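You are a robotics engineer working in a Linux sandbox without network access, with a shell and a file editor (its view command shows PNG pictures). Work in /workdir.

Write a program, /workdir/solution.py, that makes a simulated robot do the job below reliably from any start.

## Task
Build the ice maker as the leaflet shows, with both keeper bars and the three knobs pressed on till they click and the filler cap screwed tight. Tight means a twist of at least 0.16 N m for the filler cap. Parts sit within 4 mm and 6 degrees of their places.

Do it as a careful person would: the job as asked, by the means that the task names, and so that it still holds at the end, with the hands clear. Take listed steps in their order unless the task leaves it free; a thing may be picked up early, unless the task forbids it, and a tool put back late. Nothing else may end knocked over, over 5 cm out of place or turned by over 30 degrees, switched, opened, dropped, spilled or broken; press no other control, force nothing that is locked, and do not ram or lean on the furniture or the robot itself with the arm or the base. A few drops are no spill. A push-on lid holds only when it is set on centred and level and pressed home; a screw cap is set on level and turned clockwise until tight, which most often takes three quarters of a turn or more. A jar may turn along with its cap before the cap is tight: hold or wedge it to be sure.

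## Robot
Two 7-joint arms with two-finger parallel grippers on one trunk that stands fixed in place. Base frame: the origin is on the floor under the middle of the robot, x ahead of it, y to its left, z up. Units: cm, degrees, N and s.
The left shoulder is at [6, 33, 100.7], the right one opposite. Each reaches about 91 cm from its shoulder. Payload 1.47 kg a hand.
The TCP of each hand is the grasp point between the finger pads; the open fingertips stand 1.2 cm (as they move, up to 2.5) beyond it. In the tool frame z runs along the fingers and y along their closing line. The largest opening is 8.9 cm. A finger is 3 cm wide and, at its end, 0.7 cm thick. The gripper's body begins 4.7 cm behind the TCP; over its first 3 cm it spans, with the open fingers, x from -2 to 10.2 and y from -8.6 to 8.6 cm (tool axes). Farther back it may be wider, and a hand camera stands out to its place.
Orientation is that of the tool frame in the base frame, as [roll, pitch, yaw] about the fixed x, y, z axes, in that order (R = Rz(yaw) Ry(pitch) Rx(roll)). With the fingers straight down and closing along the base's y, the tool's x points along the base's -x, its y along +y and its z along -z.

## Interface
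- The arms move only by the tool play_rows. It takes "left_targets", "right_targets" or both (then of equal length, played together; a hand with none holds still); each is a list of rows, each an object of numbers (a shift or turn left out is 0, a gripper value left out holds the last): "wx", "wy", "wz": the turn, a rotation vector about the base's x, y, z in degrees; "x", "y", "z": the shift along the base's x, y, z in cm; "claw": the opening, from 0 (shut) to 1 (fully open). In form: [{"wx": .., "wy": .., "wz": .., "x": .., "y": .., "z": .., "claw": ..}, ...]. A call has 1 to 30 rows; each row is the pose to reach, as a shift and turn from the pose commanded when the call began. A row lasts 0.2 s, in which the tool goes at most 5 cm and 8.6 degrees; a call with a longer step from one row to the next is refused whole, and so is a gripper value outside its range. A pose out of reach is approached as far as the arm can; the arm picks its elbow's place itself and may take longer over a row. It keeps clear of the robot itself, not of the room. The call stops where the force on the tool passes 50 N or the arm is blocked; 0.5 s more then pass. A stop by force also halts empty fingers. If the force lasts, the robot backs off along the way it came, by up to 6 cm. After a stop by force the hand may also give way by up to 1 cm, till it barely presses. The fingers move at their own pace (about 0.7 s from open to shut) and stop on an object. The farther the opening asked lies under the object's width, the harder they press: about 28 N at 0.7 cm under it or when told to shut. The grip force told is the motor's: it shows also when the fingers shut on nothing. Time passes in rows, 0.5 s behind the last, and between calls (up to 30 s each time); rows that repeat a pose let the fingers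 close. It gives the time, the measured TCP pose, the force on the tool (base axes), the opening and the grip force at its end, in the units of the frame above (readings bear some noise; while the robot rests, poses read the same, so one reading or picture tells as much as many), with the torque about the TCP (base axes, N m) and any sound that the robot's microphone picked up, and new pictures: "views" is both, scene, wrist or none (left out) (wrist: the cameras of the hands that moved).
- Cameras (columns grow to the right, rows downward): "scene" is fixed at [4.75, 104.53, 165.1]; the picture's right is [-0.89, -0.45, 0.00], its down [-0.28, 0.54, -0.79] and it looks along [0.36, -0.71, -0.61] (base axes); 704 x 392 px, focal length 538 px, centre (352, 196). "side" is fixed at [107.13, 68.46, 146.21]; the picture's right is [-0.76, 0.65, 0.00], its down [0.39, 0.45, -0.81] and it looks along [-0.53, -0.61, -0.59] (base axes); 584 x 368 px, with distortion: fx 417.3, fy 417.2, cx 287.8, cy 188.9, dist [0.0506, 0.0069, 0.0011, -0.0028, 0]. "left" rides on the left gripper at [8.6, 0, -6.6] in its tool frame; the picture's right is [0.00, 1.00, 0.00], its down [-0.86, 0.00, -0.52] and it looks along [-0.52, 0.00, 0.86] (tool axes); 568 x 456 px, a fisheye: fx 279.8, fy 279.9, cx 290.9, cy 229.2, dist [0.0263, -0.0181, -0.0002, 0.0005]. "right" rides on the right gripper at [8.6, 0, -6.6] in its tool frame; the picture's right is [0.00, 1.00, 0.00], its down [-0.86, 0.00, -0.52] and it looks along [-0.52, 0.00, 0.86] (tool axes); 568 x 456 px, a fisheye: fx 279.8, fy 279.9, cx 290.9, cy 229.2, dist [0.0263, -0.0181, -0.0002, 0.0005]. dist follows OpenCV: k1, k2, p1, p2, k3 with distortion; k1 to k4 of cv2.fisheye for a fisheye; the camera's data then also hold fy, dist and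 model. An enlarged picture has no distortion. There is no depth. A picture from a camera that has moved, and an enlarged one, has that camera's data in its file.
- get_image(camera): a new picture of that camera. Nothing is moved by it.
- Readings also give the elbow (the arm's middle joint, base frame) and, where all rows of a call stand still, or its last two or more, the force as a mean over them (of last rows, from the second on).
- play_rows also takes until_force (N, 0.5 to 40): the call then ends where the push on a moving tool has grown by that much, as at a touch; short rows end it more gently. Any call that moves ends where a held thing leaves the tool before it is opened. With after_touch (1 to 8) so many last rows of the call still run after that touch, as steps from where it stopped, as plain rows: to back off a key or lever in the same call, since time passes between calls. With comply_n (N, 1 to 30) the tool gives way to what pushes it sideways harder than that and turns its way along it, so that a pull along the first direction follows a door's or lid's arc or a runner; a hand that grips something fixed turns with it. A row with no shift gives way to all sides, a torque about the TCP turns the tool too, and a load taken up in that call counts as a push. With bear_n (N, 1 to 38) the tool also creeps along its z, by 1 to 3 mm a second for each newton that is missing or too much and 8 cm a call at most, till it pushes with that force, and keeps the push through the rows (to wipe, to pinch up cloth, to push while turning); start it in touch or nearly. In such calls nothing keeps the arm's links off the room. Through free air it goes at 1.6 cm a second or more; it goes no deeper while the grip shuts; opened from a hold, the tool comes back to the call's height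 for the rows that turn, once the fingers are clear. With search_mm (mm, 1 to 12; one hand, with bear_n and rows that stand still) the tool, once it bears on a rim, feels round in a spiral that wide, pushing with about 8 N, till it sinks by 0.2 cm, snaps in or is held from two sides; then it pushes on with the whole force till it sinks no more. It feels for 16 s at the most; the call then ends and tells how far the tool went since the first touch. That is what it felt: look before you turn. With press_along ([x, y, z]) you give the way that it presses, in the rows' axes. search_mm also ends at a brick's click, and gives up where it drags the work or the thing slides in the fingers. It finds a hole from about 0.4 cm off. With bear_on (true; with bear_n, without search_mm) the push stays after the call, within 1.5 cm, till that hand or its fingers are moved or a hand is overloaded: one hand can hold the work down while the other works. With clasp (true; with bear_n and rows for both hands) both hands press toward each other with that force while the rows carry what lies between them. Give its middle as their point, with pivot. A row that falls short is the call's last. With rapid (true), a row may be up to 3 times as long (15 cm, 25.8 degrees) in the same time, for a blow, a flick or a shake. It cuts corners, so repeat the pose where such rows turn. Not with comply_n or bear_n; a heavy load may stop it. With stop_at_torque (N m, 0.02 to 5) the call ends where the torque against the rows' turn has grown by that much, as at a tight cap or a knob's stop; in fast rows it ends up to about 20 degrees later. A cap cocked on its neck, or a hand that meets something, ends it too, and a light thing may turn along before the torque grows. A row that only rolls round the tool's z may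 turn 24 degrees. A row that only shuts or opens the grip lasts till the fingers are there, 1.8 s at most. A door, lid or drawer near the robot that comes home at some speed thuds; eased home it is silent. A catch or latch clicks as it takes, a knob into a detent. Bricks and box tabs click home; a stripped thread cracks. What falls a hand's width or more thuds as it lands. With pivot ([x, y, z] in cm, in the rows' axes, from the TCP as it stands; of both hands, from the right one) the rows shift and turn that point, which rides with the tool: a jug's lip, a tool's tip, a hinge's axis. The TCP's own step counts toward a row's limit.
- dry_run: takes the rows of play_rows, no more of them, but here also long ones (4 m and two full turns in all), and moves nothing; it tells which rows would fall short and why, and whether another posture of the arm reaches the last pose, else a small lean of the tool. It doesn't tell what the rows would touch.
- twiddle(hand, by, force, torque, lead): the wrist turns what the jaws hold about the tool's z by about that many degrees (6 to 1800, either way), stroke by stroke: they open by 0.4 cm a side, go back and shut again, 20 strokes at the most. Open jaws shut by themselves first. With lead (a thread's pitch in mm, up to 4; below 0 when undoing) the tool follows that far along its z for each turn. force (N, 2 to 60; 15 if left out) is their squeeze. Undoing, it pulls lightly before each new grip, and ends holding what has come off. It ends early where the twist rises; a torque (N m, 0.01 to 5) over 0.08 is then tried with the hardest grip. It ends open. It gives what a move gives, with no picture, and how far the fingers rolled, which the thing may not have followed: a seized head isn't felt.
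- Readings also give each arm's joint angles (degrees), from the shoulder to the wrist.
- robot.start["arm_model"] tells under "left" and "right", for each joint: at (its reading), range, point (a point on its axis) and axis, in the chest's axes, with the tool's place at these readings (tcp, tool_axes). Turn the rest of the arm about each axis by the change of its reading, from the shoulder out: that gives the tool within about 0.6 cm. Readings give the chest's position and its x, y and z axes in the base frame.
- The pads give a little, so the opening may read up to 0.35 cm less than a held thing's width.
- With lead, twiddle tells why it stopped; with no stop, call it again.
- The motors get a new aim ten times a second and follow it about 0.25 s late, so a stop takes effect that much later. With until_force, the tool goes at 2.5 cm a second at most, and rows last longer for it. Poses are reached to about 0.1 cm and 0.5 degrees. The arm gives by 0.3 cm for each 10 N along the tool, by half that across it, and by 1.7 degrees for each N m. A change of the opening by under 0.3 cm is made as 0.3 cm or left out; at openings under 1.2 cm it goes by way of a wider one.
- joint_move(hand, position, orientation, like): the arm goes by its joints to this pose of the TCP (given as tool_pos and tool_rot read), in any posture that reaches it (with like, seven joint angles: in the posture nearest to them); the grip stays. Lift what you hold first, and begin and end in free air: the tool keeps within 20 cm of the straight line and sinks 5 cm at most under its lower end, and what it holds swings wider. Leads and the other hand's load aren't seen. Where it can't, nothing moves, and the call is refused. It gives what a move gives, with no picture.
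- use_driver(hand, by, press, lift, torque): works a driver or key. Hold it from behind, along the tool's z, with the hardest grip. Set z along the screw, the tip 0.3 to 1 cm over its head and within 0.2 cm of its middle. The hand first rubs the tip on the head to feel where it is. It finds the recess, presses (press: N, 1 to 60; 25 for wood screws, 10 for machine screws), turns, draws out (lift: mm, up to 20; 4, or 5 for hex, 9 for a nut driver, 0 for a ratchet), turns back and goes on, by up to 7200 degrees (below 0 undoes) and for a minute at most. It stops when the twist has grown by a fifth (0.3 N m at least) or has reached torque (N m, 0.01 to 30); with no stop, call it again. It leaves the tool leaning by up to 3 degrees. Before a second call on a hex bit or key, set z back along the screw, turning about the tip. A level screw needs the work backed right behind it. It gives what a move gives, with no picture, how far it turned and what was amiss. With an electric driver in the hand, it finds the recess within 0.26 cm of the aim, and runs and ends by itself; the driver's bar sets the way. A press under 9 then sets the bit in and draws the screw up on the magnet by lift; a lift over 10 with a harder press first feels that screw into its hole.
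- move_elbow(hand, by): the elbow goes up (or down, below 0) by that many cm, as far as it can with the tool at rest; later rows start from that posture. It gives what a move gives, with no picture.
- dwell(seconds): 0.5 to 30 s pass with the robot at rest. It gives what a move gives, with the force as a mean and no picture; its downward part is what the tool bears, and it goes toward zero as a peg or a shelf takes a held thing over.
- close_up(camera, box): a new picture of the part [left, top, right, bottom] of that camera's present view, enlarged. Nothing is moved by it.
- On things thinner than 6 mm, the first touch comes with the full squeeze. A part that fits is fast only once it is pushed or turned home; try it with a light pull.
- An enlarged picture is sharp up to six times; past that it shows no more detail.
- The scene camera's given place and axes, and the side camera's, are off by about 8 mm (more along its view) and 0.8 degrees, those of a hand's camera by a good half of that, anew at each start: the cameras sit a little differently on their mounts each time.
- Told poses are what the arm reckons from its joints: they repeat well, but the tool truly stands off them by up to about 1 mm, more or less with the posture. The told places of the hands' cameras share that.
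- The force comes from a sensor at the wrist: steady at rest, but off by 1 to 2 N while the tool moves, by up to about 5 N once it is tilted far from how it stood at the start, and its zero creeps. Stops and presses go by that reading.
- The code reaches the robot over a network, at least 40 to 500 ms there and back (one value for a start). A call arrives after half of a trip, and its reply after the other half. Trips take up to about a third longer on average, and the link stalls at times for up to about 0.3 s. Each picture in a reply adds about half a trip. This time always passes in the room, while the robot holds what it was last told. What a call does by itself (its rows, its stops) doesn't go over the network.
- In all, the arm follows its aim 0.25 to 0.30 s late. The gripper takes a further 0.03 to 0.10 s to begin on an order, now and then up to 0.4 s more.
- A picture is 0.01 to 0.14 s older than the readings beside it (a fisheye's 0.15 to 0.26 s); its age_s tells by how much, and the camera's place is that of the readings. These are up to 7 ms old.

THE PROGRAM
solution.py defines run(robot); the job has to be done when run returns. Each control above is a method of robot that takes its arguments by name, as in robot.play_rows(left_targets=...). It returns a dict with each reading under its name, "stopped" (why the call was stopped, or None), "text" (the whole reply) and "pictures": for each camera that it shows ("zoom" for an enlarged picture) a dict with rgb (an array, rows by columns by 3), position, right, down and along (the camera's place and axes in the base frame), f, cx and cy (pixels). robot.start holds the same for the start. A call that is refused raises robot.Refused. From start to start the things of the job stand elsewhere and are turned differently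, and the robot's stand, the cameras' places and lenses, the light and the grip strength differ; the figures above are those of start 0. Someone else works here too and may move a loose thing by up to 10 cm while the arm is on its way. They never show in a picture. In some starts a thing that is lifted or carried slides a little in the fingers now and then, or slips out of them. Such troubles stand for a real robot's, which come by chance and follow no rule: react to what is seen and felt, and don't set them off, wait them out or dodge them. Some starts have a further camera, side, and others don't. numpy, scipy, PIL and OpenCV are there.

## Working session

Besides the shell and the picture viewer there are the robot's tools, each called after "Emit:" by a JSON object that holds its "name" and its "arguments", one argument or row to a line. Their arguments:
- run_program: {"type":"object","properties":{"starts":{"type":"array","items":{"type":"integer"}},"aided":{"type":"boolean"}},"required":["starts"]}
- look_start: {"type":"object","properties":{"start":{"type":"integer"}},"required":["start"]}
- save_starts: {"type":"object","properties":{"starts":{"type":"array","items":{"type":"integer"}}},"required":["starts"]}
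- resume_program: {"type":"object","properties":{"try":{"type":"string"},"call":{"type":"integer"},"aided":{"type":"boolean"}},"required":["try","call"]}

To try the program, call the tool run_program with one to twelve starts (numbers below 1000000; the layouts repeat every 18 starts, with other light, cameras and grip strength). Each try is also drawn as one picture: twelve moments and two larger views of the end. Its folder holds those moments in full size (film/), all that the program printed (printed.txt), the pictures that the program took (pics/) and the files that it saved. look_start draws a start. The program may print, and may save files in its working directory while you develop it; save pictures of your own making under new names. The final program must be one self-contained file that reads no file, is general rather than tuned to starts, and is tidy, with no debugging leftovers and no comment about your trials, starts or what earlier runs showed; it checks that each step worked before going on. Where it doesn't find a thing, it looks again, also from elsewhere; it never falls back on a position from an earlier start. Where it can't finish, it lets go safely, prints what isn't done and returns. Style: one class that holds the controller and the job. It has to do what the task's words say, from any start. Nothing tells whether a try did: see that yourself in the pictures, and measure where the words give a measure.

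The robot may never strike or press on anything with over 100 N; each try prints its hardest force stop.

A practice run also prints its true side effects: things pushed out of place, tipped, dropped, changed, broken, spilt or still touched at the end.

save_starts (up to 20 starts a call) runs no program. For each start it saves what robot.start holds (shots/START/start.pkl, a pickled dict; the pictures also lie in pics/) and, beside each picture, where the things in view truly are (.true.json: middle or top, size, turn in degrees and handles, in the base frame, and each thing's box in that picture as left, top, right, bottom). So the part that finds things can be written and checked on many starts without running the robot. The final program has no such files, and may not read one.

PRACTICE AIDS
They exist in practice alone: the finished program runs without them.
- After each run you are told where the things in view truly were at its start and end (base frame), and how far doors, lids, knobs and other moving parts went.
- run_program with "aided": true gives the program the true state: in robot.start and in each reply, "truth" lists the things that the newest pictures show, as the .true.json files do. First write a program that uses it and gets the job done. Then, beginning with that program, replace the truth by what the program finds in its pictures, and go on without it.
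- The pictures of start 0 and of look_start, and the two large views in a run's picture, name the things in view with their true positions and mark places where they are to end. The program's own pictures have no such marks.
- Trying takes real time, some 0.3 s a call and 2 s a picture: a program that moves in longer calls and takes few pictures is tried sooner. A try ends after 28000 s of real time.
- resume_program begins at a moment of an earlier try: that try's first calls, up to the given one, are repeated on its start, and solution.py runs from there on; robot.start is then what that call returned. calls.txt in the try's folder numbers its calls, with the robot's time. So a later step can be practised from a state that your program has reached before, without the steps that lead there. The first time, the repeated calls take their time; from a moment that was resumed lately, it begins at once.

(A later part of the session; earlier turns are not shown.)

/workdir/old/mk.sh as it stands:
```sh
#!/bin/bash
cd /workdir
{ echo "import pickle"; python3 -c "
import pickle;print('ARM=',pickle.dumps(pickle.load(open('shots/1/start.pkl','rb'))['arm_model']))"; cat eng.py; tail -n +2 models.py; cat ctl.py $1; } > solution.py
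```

```bash
cd /workdir && wc -l p1_geometry.py p2_vision.py p3_job.py dbg.py && cat mk.sh && cat p1_geometry.py
```

```text
   330 p1_geometry.py
   323 p2_vision.py
  1212 p3_job.py
   154 dbg.py
  2019 total
#!/bin/bash
cd /workdir
cat p1_geometry.py p2_vision.py p3_job.py > clean.py
if [ "$1" = final ]; then cp clean.py solution.py; else cat clean.py dbg.py > solution.py; fi
python -c "import solution" && wc -l clean.py
"""Builds the ice maker: drawer, trays, keeper bars, knobs, cover, strainer and filler cap.

Every part has an edge model, which is searched for and fitted in the pictures of the hand
cameras. Poses are 4x4 matrices; units are cm, degrees and N.
"""
from types import SimpleNamespace as Record

import cv2
import numpy as np
from scipy.optimize import least_squares
from scipy.spatial.transform import Rotation

# ---------------------------------------------------------------------------- geometry

X, Y, Z = np.eye(3)
inv = np.linalg.inv
norm = np.linalg.norm


def vec(*values):
    return np.array(values, float)


def unit(v):
    return v / np.maximum(norm(v, axis=-1, keepdims=True), 1e-9)


def pose(place=(0, 0, 0), turn=(0, 0, 0)):
    """The pose (or stack of poses) with this place and rotation vector."""
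    place, turn = np.broadcast_arrays(np.array(place, float), np.array(turn, float))
    m = np.zeros(place.shape[:-1] + (4, 4))
    m[..., :3, :3] = Rotation.from_rotvec(turn.copy(), degrees=True).as_matrix()
    m[..., :3, 3] = place
    m[..., 3, 3] = 1
    return m


def turn_of(m):
    return Rotation.from_matrix(m[:3, :3]).as_rotvec(degrees=True)


def yaw_of(m):
    return np.degrees(np.arctan2(m[1, 0], m[0, 0]))


def heading_of(tool):
    return np.degrees(np.arctan2(-tool[0, 1], tool[1, 1]))


def angle_between(u, v):
    return np.degrees(np.arccos(np.clip(unit(u) @ unit(v), -1, 1)))


def carried(m, points):
    return np.asarray(points, float) @ m[:3, :3].T + m[:3, 3]


def shifted(m, shift):
    return pose(shift) @ m


def raised_to(m, height):
    return shifted(m, Z * max(0, height - m[2, 3]))


def levelled(m, height=None):
    return pose((*m[:2, 3], m[2, 3] if height is None else height), Z * yaw_of(m))


def spun(m, yaw):
    """The pose turned about the upright through its own place."""
    return pose(m[:3, 3], Z * yaw) @ shifted(m, -m[:3, 3])


def gap(a, b):
    """Distance and angle between two poses."""
    return norm(a[:3, 3] - b[:3, 3]), norm(turn_of(b @ inv(a)))


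def is_near(a, b, distance, angle):
    return all(np.less(gap(a, b), (distance, angle)))


def between(a, b, share):
    m = pose(turn=turn_of(b @ inv(a)) * share) @ a
    m[:3, 3] = a[:3, 3] + (b[:3, 3] - a[:3, 3]) * share
    return m


def downward(place, heading, lean=0):
    """A tool pose, fingers down, with the camera looking toward `heading`.

    A positive lean tips the fingers toward the side that the camera rides on.
    """
    return pose(place, Z * heading) @ pose(turn=Y * (180 + lean))


def rectangle(x0, x1, y0, y1, z=0):
    """Points about a centimetre apart that fill a level rectangle."""
    xs, ys = (np.linspace(a, b, round(b - a) + 1) for a, b in ((x0, x1), (y0, y1)))
    return vec(*[(x, y, z) for x in xs for y in ys])


def swivel(joints):
    """How far (radians) the elbow is swung from upright round the line from shoulder to wrist."""
    along = unit(joints[4] - joints[0])
    up, elbow = unit(Z - along * along[2]), joints[3] - joints[0]
    return np.arctan2(elbow @ np.cross(up, along), elbow @ up)


# ---------------------------------------------------------------------------- part models
# An edge point is a row (place, tangent, bulge). With a bulge it stands for the outline of a
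# rod of that radius round the place. A solid is a convex set of rows (normal, offset).

def line(a, b, bulge=0.0, pitch=0.25):
    a, b = vec(*a), vec(*b)
    n = max(1, int(norm(b - a) / pitch + 0.4))
    places = a + (b - a) * ((np.arange(n) + 0.5) / n)[:, None]
    return np.c_[places, np.tile(unit(b - a), (n, 1)), np.full(n, bulge)]


def rod(a, b, radius, pitch=0.25):
    return np.r_[line(a, b, radius, pitch), line(a, b, -radius, pitch)]


def ring(centre, radius, axis=Z, n=32):
    u = unit(np.cross(axis, X if abs(axis[0]) < 0.5 else Y))
    v = np.cross(axis, u)
    a = (np.arange(n)[:, None] + 0.5) * 2 * np.pi / n
    return np.c_[vec(*centre) + radius * (np.cos(a) * u + np.sin(a) * v),
                 np.cos(a) * v - np.sin(a) * u, np.zeros(n)]


def rim(hx, hy, z, corner, bulges=(0,)):
    """The four sides of a level rectangle, short of its corners. A bulge above 0 is outward."""
    sides = [((s * hx, s * (corner - hy), z), (s * hx, s * (hy - corner), z)) for s in (-1, 1)]
    sides += [((s * (hx - corner), s * hy, z), (s * (corner - hx), s * hy, z)) for s in (-1, 1)]
    return np.concatenate([line(a, b, bulge) for a, b in sides for bulge in bulges])


def box(x0, x1, y0, y1, z0, z1):
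    corners = vec((x0, y0, z0), (x1, y1, z1))
    return np.c_[np.r_[np.eye(3), -np.eye(3)], np.r_[corners.max(0), -corners.min(0)]]


def drum(a, b, radius):
    a, b = vec(*a), vec(*b)
    axis = unit(b - a)
    normals = ring((0, 0, 0), 1, axis, 16)[:, :3]
    return np.r_[np.c_[normals, normals @ a + 0.98 * radius],
                 [np.r_[axis, axis @ b], np.r_[-axis, -axis @ a]]]


def model(edges, solids, colour, marks, key=(), halo=0.0, is_busy=False):
    """`marks` are points that show the colour, and `halo` is a distance from the middle at which
    it does not show. `key` edges tell which way round a part lies. On a busy part, ribs and
    shading give faint edges everywhere."""
    rows = np.concatenate([*edges, *key])
    is_key = np.arange(len(rows)) >= sum(len(e) for e in edges)
    return Record(edges=rows, key=is_key, solids=solids, colour=colour, halo=halo, is_busy=is_busy,
                  marks=np.concatenate(marks)[:, :3])


def frame_model():
    """Origin under the middle; the drawer opening faces -y."""
    edges, marks = [], []
    solids = [box(-10.6, 10.6, -6.2, 7, 0, 0.5), box(-10.6, 10.6, 6.6, 7, 0, 7.9)]
    for s in (-1, 1):
        solids += [box(s * 10.2, s * 10.6, -7, 7, 0, 12),
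                   box(-10.6, 10.6, s * 5.6, s * 7, 5.4, 7.9)]
        edges += [line((s * x, -6.8, z), (s * x, 6.8, z))
                  for x, z in ((10.6, 12), (10.2, 12), (10.6, 0))]
        edges += [line((-10.2, s * 5.6, 5.4), (10.2, s * 5.6, 5.4)),
                  line((-10.6, s * 7, 0), (10.6, s * 7, 0))]
        marks += [line((-9, s * 6.3, 7), (9, s * 6.3, 7), pitch=2)]
        for t in (-1, 1):
            edges += [line((s * 10.6, t * 7, 0.2), (s * 10.6, t * 7, 11.7)),
                      line((s * 10.2, t * 7, 9.5), (s * 10.2, t * 7, 11.7)),
                      rod((t * 3.3, s * 6.3, 9.3), (t * 3.3, s * 6.3, 9.85), 0.3, 0.15)]
            for a, b in ((0.68, 5.92), (7.28, 10.2)):
                solids.append(box(t * a, t * b, s * 5.6, s * 7, 7.9, 9.2))
                edges += [line((t * (a + 0.1), s * y, 9.2), (t * (b - 0.1), s * y, 9.2))
                          for y in (5.6, 7)]
            for x in (-6.6, 0, 6.6):
                edges.append(line((x + t * 0.68, s * 5.7, 9.2), (x + t * 0.68, s * 6.9, 9.2)))
                edges += [line((x + t * 0.43, s * y, 8.1), (x + t * 0.43, s * y, 8.9))
                          for y in (5.6, 7)]
    edges.append(line((-10.2, -7, 5.4), (10.2, -7, 5.4)))
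    return model(edges, solids, "plain", marks)


def drawer_model():
    """Origin under the middle of the bin; the handle is at -y."""
    handle = [rod((s * 2.39, -7.89, 1.6), (s * 2.39, -7.89, 2.7), 0.1) for s in (-1, 1)]
    for z in (1.4, 2.95):
        handle.append(rod((-2.1, -7.89, z), (2.1, -7.89, z), 0.1))
        handle += [rod((s * 2.39, -7.6, z), (s * 2.39, -6.75, z), 0.1) for s in (-1, 1)]
    solids = [box(-2.49, 2.49, -7.89, -6.6, 1.4, 2.95), box(-2.39, 2.39, -7.99, -6.6, 1.4, 2.95),
              box(-2.39, 2.39, -7.89, -6.6, 1.3, 3.05)]
    edges = [rim(9.98, 6.59, 4.35, 0.8), rim(9.7, 6.31, 4.3, 0.5), rim(9.72, 6.37, 0.23, 0.8)]
    return model(edges, solids, "blue", [line((-2, -7.4, 2.6), (2, -7.4, 2.6), pitch=0.5)], handle)


def tray_model():
    """Origin under the middle of the cups; the long shaft points to -y."""
    lip = rim(2.715, 5.22, 2.12, 0.7, (0.095, -0.095))
    edges = [lip[abs(lip[:, 0]) > 0.8], rim(2.35, 4.8, 0.05, 0.6, (0.1,)),
             rod((0, -7, 1.77), (0, -5.75, 1.77), 0.4), rod((0, 5.75, 1.77), (0, 6.8, 1.77), 0.4),
             ring((0, 6.92, 1.77), 0.37, Y, 10), rod((0, -2.2, 3.32), (0, 2.2, 3.32), 0.21)]
    for s in (-1, 1):
        edges += [rod((0, s * 2.3, 2.35), (0, s * 2.3, 3.15), 0.21),
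                  rod((0, s * 2.8, 1.98), (0, s * 4.8, 1.98), 0.21),
                  ring((0, s * 5.42, 1.77), 0.68, Y, 12)]
        edges += [rod((s * 0.45, y, 1.95), (s * 2.2, y, 1.95), 0.13) for y in (-2.6, 0, 2.6)]
    key = [rod((0, -9, 1.77), (0, -7.3, 1.77), 0.4), ring((0, -9.18, 1.77), 0.37, Y, 10)]
    solids = [box(-2.5, 2.5, -4.9, 4.9, 0.1, 1), box(-2.63, 2.63, -5.13, 5.13, 1, 1.76),
              box(-0.17, 0.17, -2.4, 2.4, 0, 3.36), box(-0.17, 0.17, -5.3, 5.3, 0, 2),
              drum((0, -9.18, 1.77), (0, -5.3, 1.77), 0.4),
              drum((0, 5.3, 1.77), (0, 6.92, 1.77), 0.4)]
    marks = [line((x, -4, 1.5), (x, 4, 1.5), pitch=2) for x in (-1.5, 1.5)]
    marks.append(line((0, -9, 1.77), (0, -7.2, 1.77), pitch=0.4))
    return model(edges, solids, "blue", marks, key)


def shaft_model():
    """The sides of a tray's long shaft, which stay in place whichever way the tray has play."""
    return model([rod((0, -8.8, 1.77), (0, -7.2, 1.77), 0.4, 0.12)], [], "blue", [[(0, -8, 1.77)]])


def bar_model():
    """Origin under the middle; the bar runs along x and its holes along z."""
    edges = [rim(10.02, 0.72, z, 0.15) for z in (0.05, 1.18)]
    edges += [line((x, y, 0.1), (x, y, 1.1)) for x in (-10.02, 10.02) for y in (-0.72, 0.72)]
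    return model(edges, [box(-10.02, 10.02, -0.72, 0.72, 0.05, 1.18)], "plain",
                 [line((-9.7, 0.4, 0.8), (9.7, 0.4, 0.8), pitch=0.4)],
                 [ring((x, 0, 1.18), 0.32, Z, 12) for x in (-3.3, 3.3)])


def knob_model():
    """Origin in the middle; the bore opens toward +y, and a seam runs round the other end."""
    edges = [rod((0, -0.6, 0), (0, 0.9, 0), 1.38, 0.12), ring((0, -1.1, 0), 1.18, Y)]
    edges += [ring((0, y, 0), 1.38, Y) for y in (-0.9, -0.48, 1.11)]
    solids = [drum((0, -0.9, 0), (0, 1.11, 0), 1.38), drum((0, -1.1, 0), (0, 1.1, 0), 1.17)]
    return model(edges, solids, "blue", [ring((0, y, 0), 0.7, Y, 4) for y in (-0.5, 0.5)],
                 [ring((0, 1.11, 0), 0.61, Y, 16)], halo=2.2, is_busy=True)


def cover_model():
    """Origin in the middle of the skirt's lower edge."""
    edges = [rim(10.73, 7.13, 1.8, 0.6, (0.285,)), rim(11, 7.4, 0, 0.7),
             rod((0, 0, 2.3), (0, 0, 3.7), 2.1), ring((0, 0, 4), 2.09)]
    solids = [box(-11, 11, -7.4, 7.4, 0, 1.8), box(-10.73, 10.73, -7.13, 7.13, 0, 2.08),
              drum((0, 0, 2), (0, 0, 4), 2.09)]
    return model(edges, solids, "plain", [ring((0, 0, 2), 5.5, Z, 10)], [ring((0, 0, 4), 1.64)])


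def strainer_model():
    """Origin under the basket; the stem points up."""
    edges = [ring((0, 0, 1.73), 1.97, Z, 64), ring((0, 0, 1.5), 1.97, Z, 40),
             ring((0, 0, 1.73), 1.34, Z, 40), ring((0, 0, 0.1), 1.55, Z, 48),
             rod((0, 0, 0.3), (0, 0, 1.4), 1.55, 0.15)]
    key = [rod((0, 0, 1.8), (0, 0, 2.8), 0.51, 0.15), ring((0, 0, 2.94), 0.46, Z, 16)]
    solids = [drum((0, 0, 1.5), (0, 0, 1.73), 1.97), drum((0, 0, 0.1), (0, 0, 1.73), 1.55),
              drum((0, 0, 1.73), (0, 0, 2.94), 0.48)]
    return model(edges, solids, "green", [ring((0, 0, 1.7), 1.65, Z, 10)], key)


def cap_model():
    """Origin in the middle of the open end."""
    edges = [rod((0, 0, 0.3), (0, 0, 2.6), 2.5, 0.15), ring((0, 0, 0), 2.5, Z, 48),
             ring((0, 0, 2.86), 2.5, Z, 48), ring((0, 0, 3.08), 2.31, Z, 48)]
    solids = [drum((0, 0, 0), (0, 0, 2.86), 2.5), drum((0, 0, 0), (0, 0, 3.08), 2.31)]
    return model(edges, solids, "blue", [ring((0, 0, 2.5), 1.8, Z, 10)],
                 [ring((0, 0, 0), 2.13, Z, 48)], halo=3.6)


def placed(shape, m):
    """The model of a part that lies at this pose."""
    edges = np.c_[carried(m, shape.edges[:, :3]), shape.edges[:, 3:6] @ m[:3, :3].T,
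                  shape.edges[:, 6]]
    solids = [(solid * (1, 1, 1, -1)) @ inv(m) * (1, 1, 1, -1) for solid in shape.solids]
    return model([edges[~shape.key]], solids, shape.colour, [carried(m, shape.marks)],
                 [edges[shape.key]], shape.halo, shape.is_busy)


def joined(members, fillers=()):
    """One model from several. Fillers only hide; without them the first gives the colour."""
    solids = [solid for member in [*members, *fillers] for solid in member.solids]
    marks = members[0].marks[:0] if fillers else members[0].marks
    return model([member.edges for member in members], solids, members[0].colour, [marks])


# ---------------------------------------------------------------------------- the hand

FULL_OPENING = 8.9
CAMERA_MOUNT = pose((8.6, 0, -6.6), Y * -31.1) @ pose(turn=Z * 90)


def fingertip(opening):
    """How far the fingertips stand beyond the TCP."""
    return 2.5 - 1.3 * (opening / FULL_OPENING) ** 2.5


def hand_solids(opening):
    """What hides things from the hand's own camera, in tool axes."""
    half, tip = opening / 2, fingertip(opening)
    solids = [box(-2, 2.6, -4.5, 4.5, -9, -4.7)]
    for s in (-1, 1):
        solids += [box(-1.5, 1.5, s * half, s * (half + 0.75), -3, tip),
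                   box(-1.5, 1.5, s * half, s * (half + 1.3), -3, tip - 1.8),
                   box(-1.8, 1.8, s * half, s * (half + 2.8), -5, tip - 4)]
    return solids


def hand_outline(opening, closed):
    """Points over the hand's leading faces, in tool axes, that must stay clear while it grips."""
    half, tip, body = opening / 2, fingertip(closed), 6.6 + opening / 4.5
    side = np.r_[rectangle(-1.5, 1.5, half, half + 0.8, tip),
                 rectangle(-1.5, 1.5, half + 1.3, half + 1.3, tip - 2),
                 rectangle(-1.8, 1.8, half + 2.6, half + 2.6, -2)]
    return np.r_[side, side * (1, -1, 1), rectangle(-2, 2, -body, body, -4.7),
                 rectangle(3, 5, -4.5, 4.5, -4.7), rectangle(6, 10.2, -2.5, 2.5, -4.7),
                 rectangle(11.5, 11.5, -2.5, 2.5, -7)]


def clearance(points, solids):
    return min((points @ s[:, :3].T - s[:, 3]).max(1).min() for s in solids)
```

```bash
cd /workdir && cat p2_vision.py
```

```text
# ---------------------------------------------------------------------------- vision

BINS = 8  # edge directions told apart; one more map holds a colour


def make_view(picture, tool, mount, opening):
    image = cv2.GaussianBlur(picture["rgb"].astype(np.float32), (0, 0), 0.7)
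    grain = np.median(contrast(image[:, 1:] - image[:, :-1], image[:, 1:]))
    return Record(image=image, f=picture["f"], centre=vec(picture["cx"], picture["cy"]),
                  tool=tool, camera=tool @ mount, opening=opening,
                  faint=max(0.006, 1.2 * grain))


def project(view, points):
    local = (points - view.camera[:3, 3]) @ view.camera[:3, :3]
    return view.centre + view.f * local[..., :2] / np.maximum(local[..., 2:], 1e-3)


def sample(image, pixels):
    pixels = pixels.astype(np.float32)
    return cv2.remap(image, pixels[..., 0], pixels[..., 1], cv2.INTER_LINEAR,
                     borderMode=cv2.BORDER_REPLICATE)


def contrast(change, colour):
    return norm(change, axis=-1) / (norm(colour, axis=-1) + 60)


def blueness(image):
    return (image[..., 2] - image[..., 0]) / (image[..., 2] + image[..., 0] + 10)


def has_colour(image, colour):
    """How well each pixel shows the colour, from 0 to 1."""
    red, green, blue = np.moveaxis(image, -1, 0)
    if colour == "blue":
        level = (blueness(image) - 0.1) / 0.1
    elif colour == "green":
        level = ((green - np.maximum(red, blue)) / (green + 10) - 0.08) / 0.1
    else:
        level = (0.24 - abs(blueness(image))) / 0.08
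    return np.clip(level, 0, 1)


def feature_maps(image, colour):
    """Edge strength by direction of the edge's normal, and the colour, each from 0 to 1."""
    gx, gy = cv2.Sobel(image, -1, 1, 0) / 8, cv2.Sobel(image, -1, 0, 1) / 8
    u = cv2.GaussianBlur((gx * gx - gy * gy).sum(2), (0, 0), 0.7)
    v = cv2.GaussianBlur((2 * gx * gy).sum(2), (0, 0), 0.7)
    size = np.hypot(u, v) + 1e-6
    strength = size / (norm(image, axis=2) + 60) ** 2
    strength = strength / (strength + 0.02 ** 2)
    maps = [strength * np.clip((u * np.cos(a) + v * np.sin(a)) / size, 0, 1) ** 2
            for a in np.arange(BINS) * 2 * np.pi / BINS]
    return np.array(maps + [has_colour(image, colour)], np.float32)


def direction_bin(tangent):
    normal = np.arctan2(tangent[..., 0], -tangent[..., 1])
    return np.round(normal * BINS / np.pi).astype(int) % BINS


def widened(maps, radius):
    """The maps made tolerant of a shift by this many pixels."""
    radius = max(1, round(radius))
    disc = cv2.getStructuringElement(cv2.MORPH_ELLIPSE, (2 * radius + 1,) * 2)
    edges = [cv2.GaussianBlur(cv2.dilate(m, disc), (0, 0), 0.7 * radius) for m in maps[:BINS]]
    return np.array(edges + [cv2.GaussianBlur(maps[BINS], (0, 0), 0.7 * radius)])


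def hidden(points, eye, solids, grow):
    """Which points have one of the solids, grown by that much, between them and the eye."""
    out = np.zeros(len(points), bool)
    for solid in solids:
        room = solid[:, 3] + grow - points @ solid[:, :3].T
        rate = (eye - points) @ solid[:, :3].T
        t = room / np.where(abs(rate) < 1e-9, 1e-9, rate)
        enter = np.where(rate < 0, t, 0).max(1)
        out |= enter < np.where(rate >= 0, t, 1).min(1).clip(None, 1)
    return out


def in_sight(view, points, blockers):
    """Which points are in the picture and not behind the hand or a (solids, pose, grow)."""
    eye = view.camera[:3, 3]
    pixels = project(view, points)
    seen = ((pixels > 4) & (pixels < vec(*view.image.shape[1::-1]) - 5)).all(1)
    for solids, m, grow in [(hand_solids(view.opening), view.tool, 0.12), *blockers]:
        back = inv(m)
        seen[seen] = ~hidden(carried(back, points[seen]), carried(back, eye), solids, grow)
    return seen


def outline(edges, m, eye):
    """Places and tangents of a model's edge points as they show from the eye."""
    places, tangents, bulge = carried(m, edges[:, :3]), edges[:, 3:6] @ m[:3, :3].T, edges[:, 6:]
    toward = eye - places
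    toward -= tangents * (toward * tangents).sum(1, keepdims=True)
    distance = norm(toward, axis=1, keepdims=True) + 1e-9
    toward /= distance
    sine = np.clip(bulge / distance, -0.9, 0.9)
    offset = np.cross(tangents, toward) * np.sqrt(1 - sine ** 2) + toward * sine
    return places + bulge * offset, tangents


def visible_edges(view, shape, m, others):
    eye = view.camera[:3, 3]
    places, tangents = outline(shape.edges, m, eye)
    blockers = [(shape.solids, m, -0.04)] + [(o.solids, at, 0.05) for o, at in others]
    across = abs((unit(places - eye) * tangents).sum(1)) < 0.93
    return np.flatnonzero(across & in_sight(view, places, blockers))


def visible_marks(view, shape, m, others):
    marks = carried(m, shape.marks)
    return marks[in_sight(view, marks, [(o.solids, at, 0.05) for o, at in others])]


def nearest_edges(view, places, tangents, reach):
    """For each model point its normal in the picture, the offset of the edge along that normal
    (pixels, within reach) and that edge's strength."""
    pixels = project(view, places)
    along = unit(project(view, places + 0.01 * tangents) - pixels)
    normals = along[:, ::-1] * (-1, 1)
    offsets = np.arange(-reach - 1, reach + 1.01, 0.5)
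    rays = pixels[:, None] + offsets[None, :, None] * normals[:, None]
    profile = sum(sample(view.image, rays + k * along[:, None]) for k in (-1.5, 0, 1.5)) / 3
    slope = contrast(profile[:, 2:] - profile[:, :-2], profile[:, 1:-1])
    before, here, after = slope[:, :-2], slope[:, 1:-1], slope[:, 2:]
    strength = np.clip(here / view.faint - 1, 0, None)
    strength = strength / (strength + 4) * ((here > before) & (here >= after))
    offsets = offsets[2:-2]
    best = np.arange(len(places)), (strength * np.exp(-1.4 * (offsets / reach) ** 2)).argmax(1)
    a, b, c = before[best], here[best], after[best]
    fine = 0.25 * np.clip((a - c) / np.minimum(a - 2 * b + c, -1e-9), -1, 1)
    return normals, offsets[best[1]] + fine, strength[best]


def pixel_size(view, m):
    """Centimetres to a pixel at a pose's place."""
    return max(6, (m[:3, 3] - view.camera[:3, 3]) @ view.camera[:3, 2]) / view.f


def displaced(guess, axes, offset):
    """The guess (or a stack) shifted along and turned about these axes by six numbers."""
    return axes @ pose(offset[..., :3], offset[..., 3:]) @ inv(axes) @ guess


def rough_offsets(view, shape, guess, spread, axes, others):
    """A few likely offsets from the guess, by a random search that narrows in rounds."""
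    index = visible_edges(view, shape, guess, others)
    if len(index) < 12:
        return []
    random = np.random.default_rng(0)
    places, tangents = outline(shape.edges[random.permutation(index)[:140]], guess,
                               view.camera[:3, 3])
    layer = direction_bin(project(view, places + 0.01 * tangents) - project(view, places))
    marks = visible_marks(view, shape, guess, others)
    weights = np.r_[np.full(len(places), 1 / len(places)),
                    np.full(len(marks), 0.3 / max(1, len(marks)))]
    layer = np.r_[layer, np.full(len(marks), BINS)]
    points = carried(inv(guess), np.r_[places, marks])
    half = cv2.resize(view.image, None, fx=0.5, fy=0.5, interpolation=cv2.INTER_AREA)
    maps = feature_maps(half, shape.colour)
    lever = np.sqrt((norm(places - axes[:3, 3], axis=1) ** 2).mean())
    per_cm = np.repeat([1, np.degrees(1 / lever)], 3)

    def scores(offsets, tolerant):
        poses = displaced(guess, axes, offsets)
        moved = points @ poses[:, :3, :3].transpose(0, 2, 1) + poses[:, None, :3, 3]
        pixels = np.clip(project(view, moved) / 2 + 0.25, 0, vec(*half.shape[1::-1]) - 1)
        columns, rows = np.moveaxis(pixels.astype(int), -1, 0)
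        prior = 0.01 * ((offsets / spread) ** 2).sum(1)
        return tolerant[layer, rows, columns] @ weights - prior

    offsets = random.normal(size=(3000, 6)) * spread
    offsets[0] = 0
    for tolerance in (0.2, 0.12, 0.06):
        tolerant = widened(maps, tolerance / pixel_size(view, guess) / 2)
        for _ in range(2):
            best = offsets[np.argsort(-scores(offsets, tolerant))[:40]]
            step = np.minimum(0.5 * spread, tolerance * per_cm)
            children = np.repeat(best, 20, axis=0) + random.normal(size=(800, 6)) * step
            offsets = np.r_[best, children]
    kept = []
    for offset in best:
        if all(norm((offset - other) / per_cm) > 0.25 for other in kept):
            kept.append(offset)
    return kept[:3]


def polish(view, shape, guess, spread, axes, others, offset):
    """Least-squares fit of the model's edges to the picture's, and how well they then agree."""
    eye = view.camera[:3, 3]
    size = pixel_size(view, guess)
    slack = max(1.1, 0.04 / size)
    for step, reach in enumerate(np.array([5, 4, 3, 2.5, 2, 2, 2]) * slack):
        m = displaced(guess, axes, offset)
        if step % 3 == 0:
            index = visible_edges(view, shape, m, others)
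            if len(index) < 12:
                return None
        places, tangents = outline(shape.edges[index], m, eye)
        normals, miss, strength = nearest_edges(view, places, tangents, round(reach))
        pixels = project(view, places)
        pull = np.stack([((project(view, places + 1e-4 * e) - pixels) * normals).sum(1) / 1e-4
                         for e in np.eye(3)], 1)
        twist = np.radians(np.cross(places - carried(axes, offset[:3]), pull))
        jacobian = np.c_[pull @ axes[:3, :3], twist @ axes[:3, :3]]
        weight = strength / (1 + (miss / (0.3 * reach)) ** 2)
        weight *= min(1, 40 / (weight.sum() + 1e-9)) / (0.5 * slack) ** 2
        certainty = jacobian.T @ (jacobian * weight[:, None])
        offset = offset + np.linalg.solve(certainty + np.diag(spread ** -2),
                                          jacobian.T @ (weight * miss) - offset / spread ** 2)
    m = displaced(guess, axes, offset)
    agrees = (abs(miss) < slack) & (strength > 0.08)
    key = agrees[shape.key[index]].mean() if shape.key[index].sum() > 5 else None
    marks = visible_marks(view, shape, m, others)
    tint = has_colour(sample(view.image, project(view, marks)[None]), shape.colour).mean() \
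        if len(marks) else 1.0
    bonus = 0.5 * (strength * agrees).mean() - 0.22 if shape.is_busy else 0.1 * (key or 0)
    if shape.halo:
        middle = carried(m, shape.marks.mean(0))
        halo = project(view, ring(middle, shape.halo, unit(eye - middle), 12)[:, :3])
        tint -= has_colour(sample(view.image, halo[None]), shape.colour).mean()
    match = agrees.sum() / (len(index) + 10) - 0.005 * ((offset / spread) ** 2).sum()
    return Record(pose=m, offset=offset, agreement=agrees.mean(), count=len(index), tint=tint,
                  key=key, certainty=certainty, match=match, score=match + 0.3 * tint + bonus)


def best_of(fits):
    return max(filter(None, fits), key=lambda found: found.score, default=None)


def favoured(*fits):
    """The first of the fits, unless the edges of a later one match clearly better."""
    best = None
    for found in filter(None, fits):
        if best is None or found.match > best.match + 0.05:
            best = found
    return best


def fit(view, shape, guess, spread, others=(), axes=None):
    """The best fit of a model near a guess, or None if too little of it is in sight.

    `spread` tells how far off the guess may be: three shifts along and three turns about `axes`
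    (the base's axes at the guess's place unless given). `others` are (model, pose) in the way.
    """
    axes = pose(guess[:3, 3]) if axes is None else axes
    spread = vec(*spread)

    def best_from(offsets):
        return best_of(polish(view, shape, guess, spread, axes, others, o) for o in offsets)

    best = best_from(rough_offsets(view, shape, guess, spread, axes, others))
    if best is None or not 0.4 < best.agreement < 0.9:
        return best
    nudges = np.diag(np.minimum(spread, 0.12))[np.argsort(-spread[:3], kind="stable")[:2]]
    return best_of([best, best_from(best.offset + np.r_[nudges, -nudges])])


def table_grid(centre, radius, height, cell):
    """Points of a level square grid: rows run along y and columns along x."""
    steps = np.arange(-radius, radius, cell)
    x, y = np.meshgrid(centre[0] + steps, centre[1] + steps)
    return np.dstack([x, y, np.full_like(x, height)])


def scan(view, shape, rest, centre, radius, yaws, count):
    """The likeliest poses of a part that lies as `rest` does, at any place and of these yaws.

    The picture is laid out flat at each height at which the model has level edges, and the
    model's points are summed there for all places at once.
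    """
    cell, margin = 0.25, 56
    places, tangents = outline(shape.edges, rest, rest[:3, 3] + Z * 60)
    back = inv(rest)
    usable = ~hidden(carried(back, places), carried(back, rest[:3, 3] + Z * 60), shape.solids,
                     -0.04) & (abs(tangents[:, 2]) < 0.7)
    index = np.random.default_rng(0).permutation(np.flatnonzero(usable))[:110]
    marks = carried(rest, shape.marks)
    points = np.r_[places[index], marks] - rest[:3, 3] * (1, 1, 0)
    weights = np.r_[np.full(len(index), 1 / len(index)), np.full(len(marks), 0.4 / len(marks))]
    if shape.halo:
        points = np.r_[points, ring(points[len(index):].mean(0), shape.halo, Z, 12)[:, :3]]
        weights = np.r_[weights, np.full(12, -0.05)]
    heights = np.round(points[:, 2])
    maps = {}
    for height in np.unique(heights):
        grid = table_grid(centre, radius, points[heights == height, 2].mean(), cell / 2)
        pixels = project(view, grid)
        inside = ((pixels > 0) & (pixels < view.image.shape[1::-1])).all(2)
        layers = widened(feature_maps(sample(view.image, pixels), shape.colour), 1) * inside
        maps[height] = np.pad(layers[:, ::2, ::2], ((0, 0), (margin,) * 2, (margin,) * 2))
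    grid = grid[::2, ::2]
    n = len(grid)
    best, best_yaw = np.zeros((n, n), np.float32), np.zeros((n, n))
    for yaw in yaws:
        spin = pose(turn=Z * yaw)
        cells = np.round(carried(spin, points)[:, :2] / cell).astype(int) + margin
        layers = np.r_[direction_bin(carried(spin, tangents[index])),
                       np.full(len(points) - len(index), BINS)]
        total = np.zeros((n, n), np.float32)
        for (column, row), height, layer, weight in zip(cells, heights, layers, weights):
            cv2.scaleAdd(maps[height][layer, row:row + n, column:column + n], weight, total, total)
        best_yaw[total > best] = yaw
        best = np.maximum(best, total)
    peaks = np.argwhere((best == cv2.dilate(best, np.ones((13, 13)))) & (best > 0.5))
    peaks = sorted(map(tuple, peaks), key=lambda peak: -best[peak])[:count]
    level = shifted(rest, rest[:3, 3] * (-1, -1, 0))
    return [pose(grid[peak] * (1, 1, 0), Z * best_yaw[peak]) @ level for peak in peaks]


def distinct(things, apart):
    """The records by falling score, without those that lie this near to a better one."""
    kept = []
    for thing in sorted(things, key=lambda t: -t.score):
        if all(norm((thing.pose - other.pose)[:2, 3]) > apart for other in kept):
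            kept.append(thing)
    return kept
```

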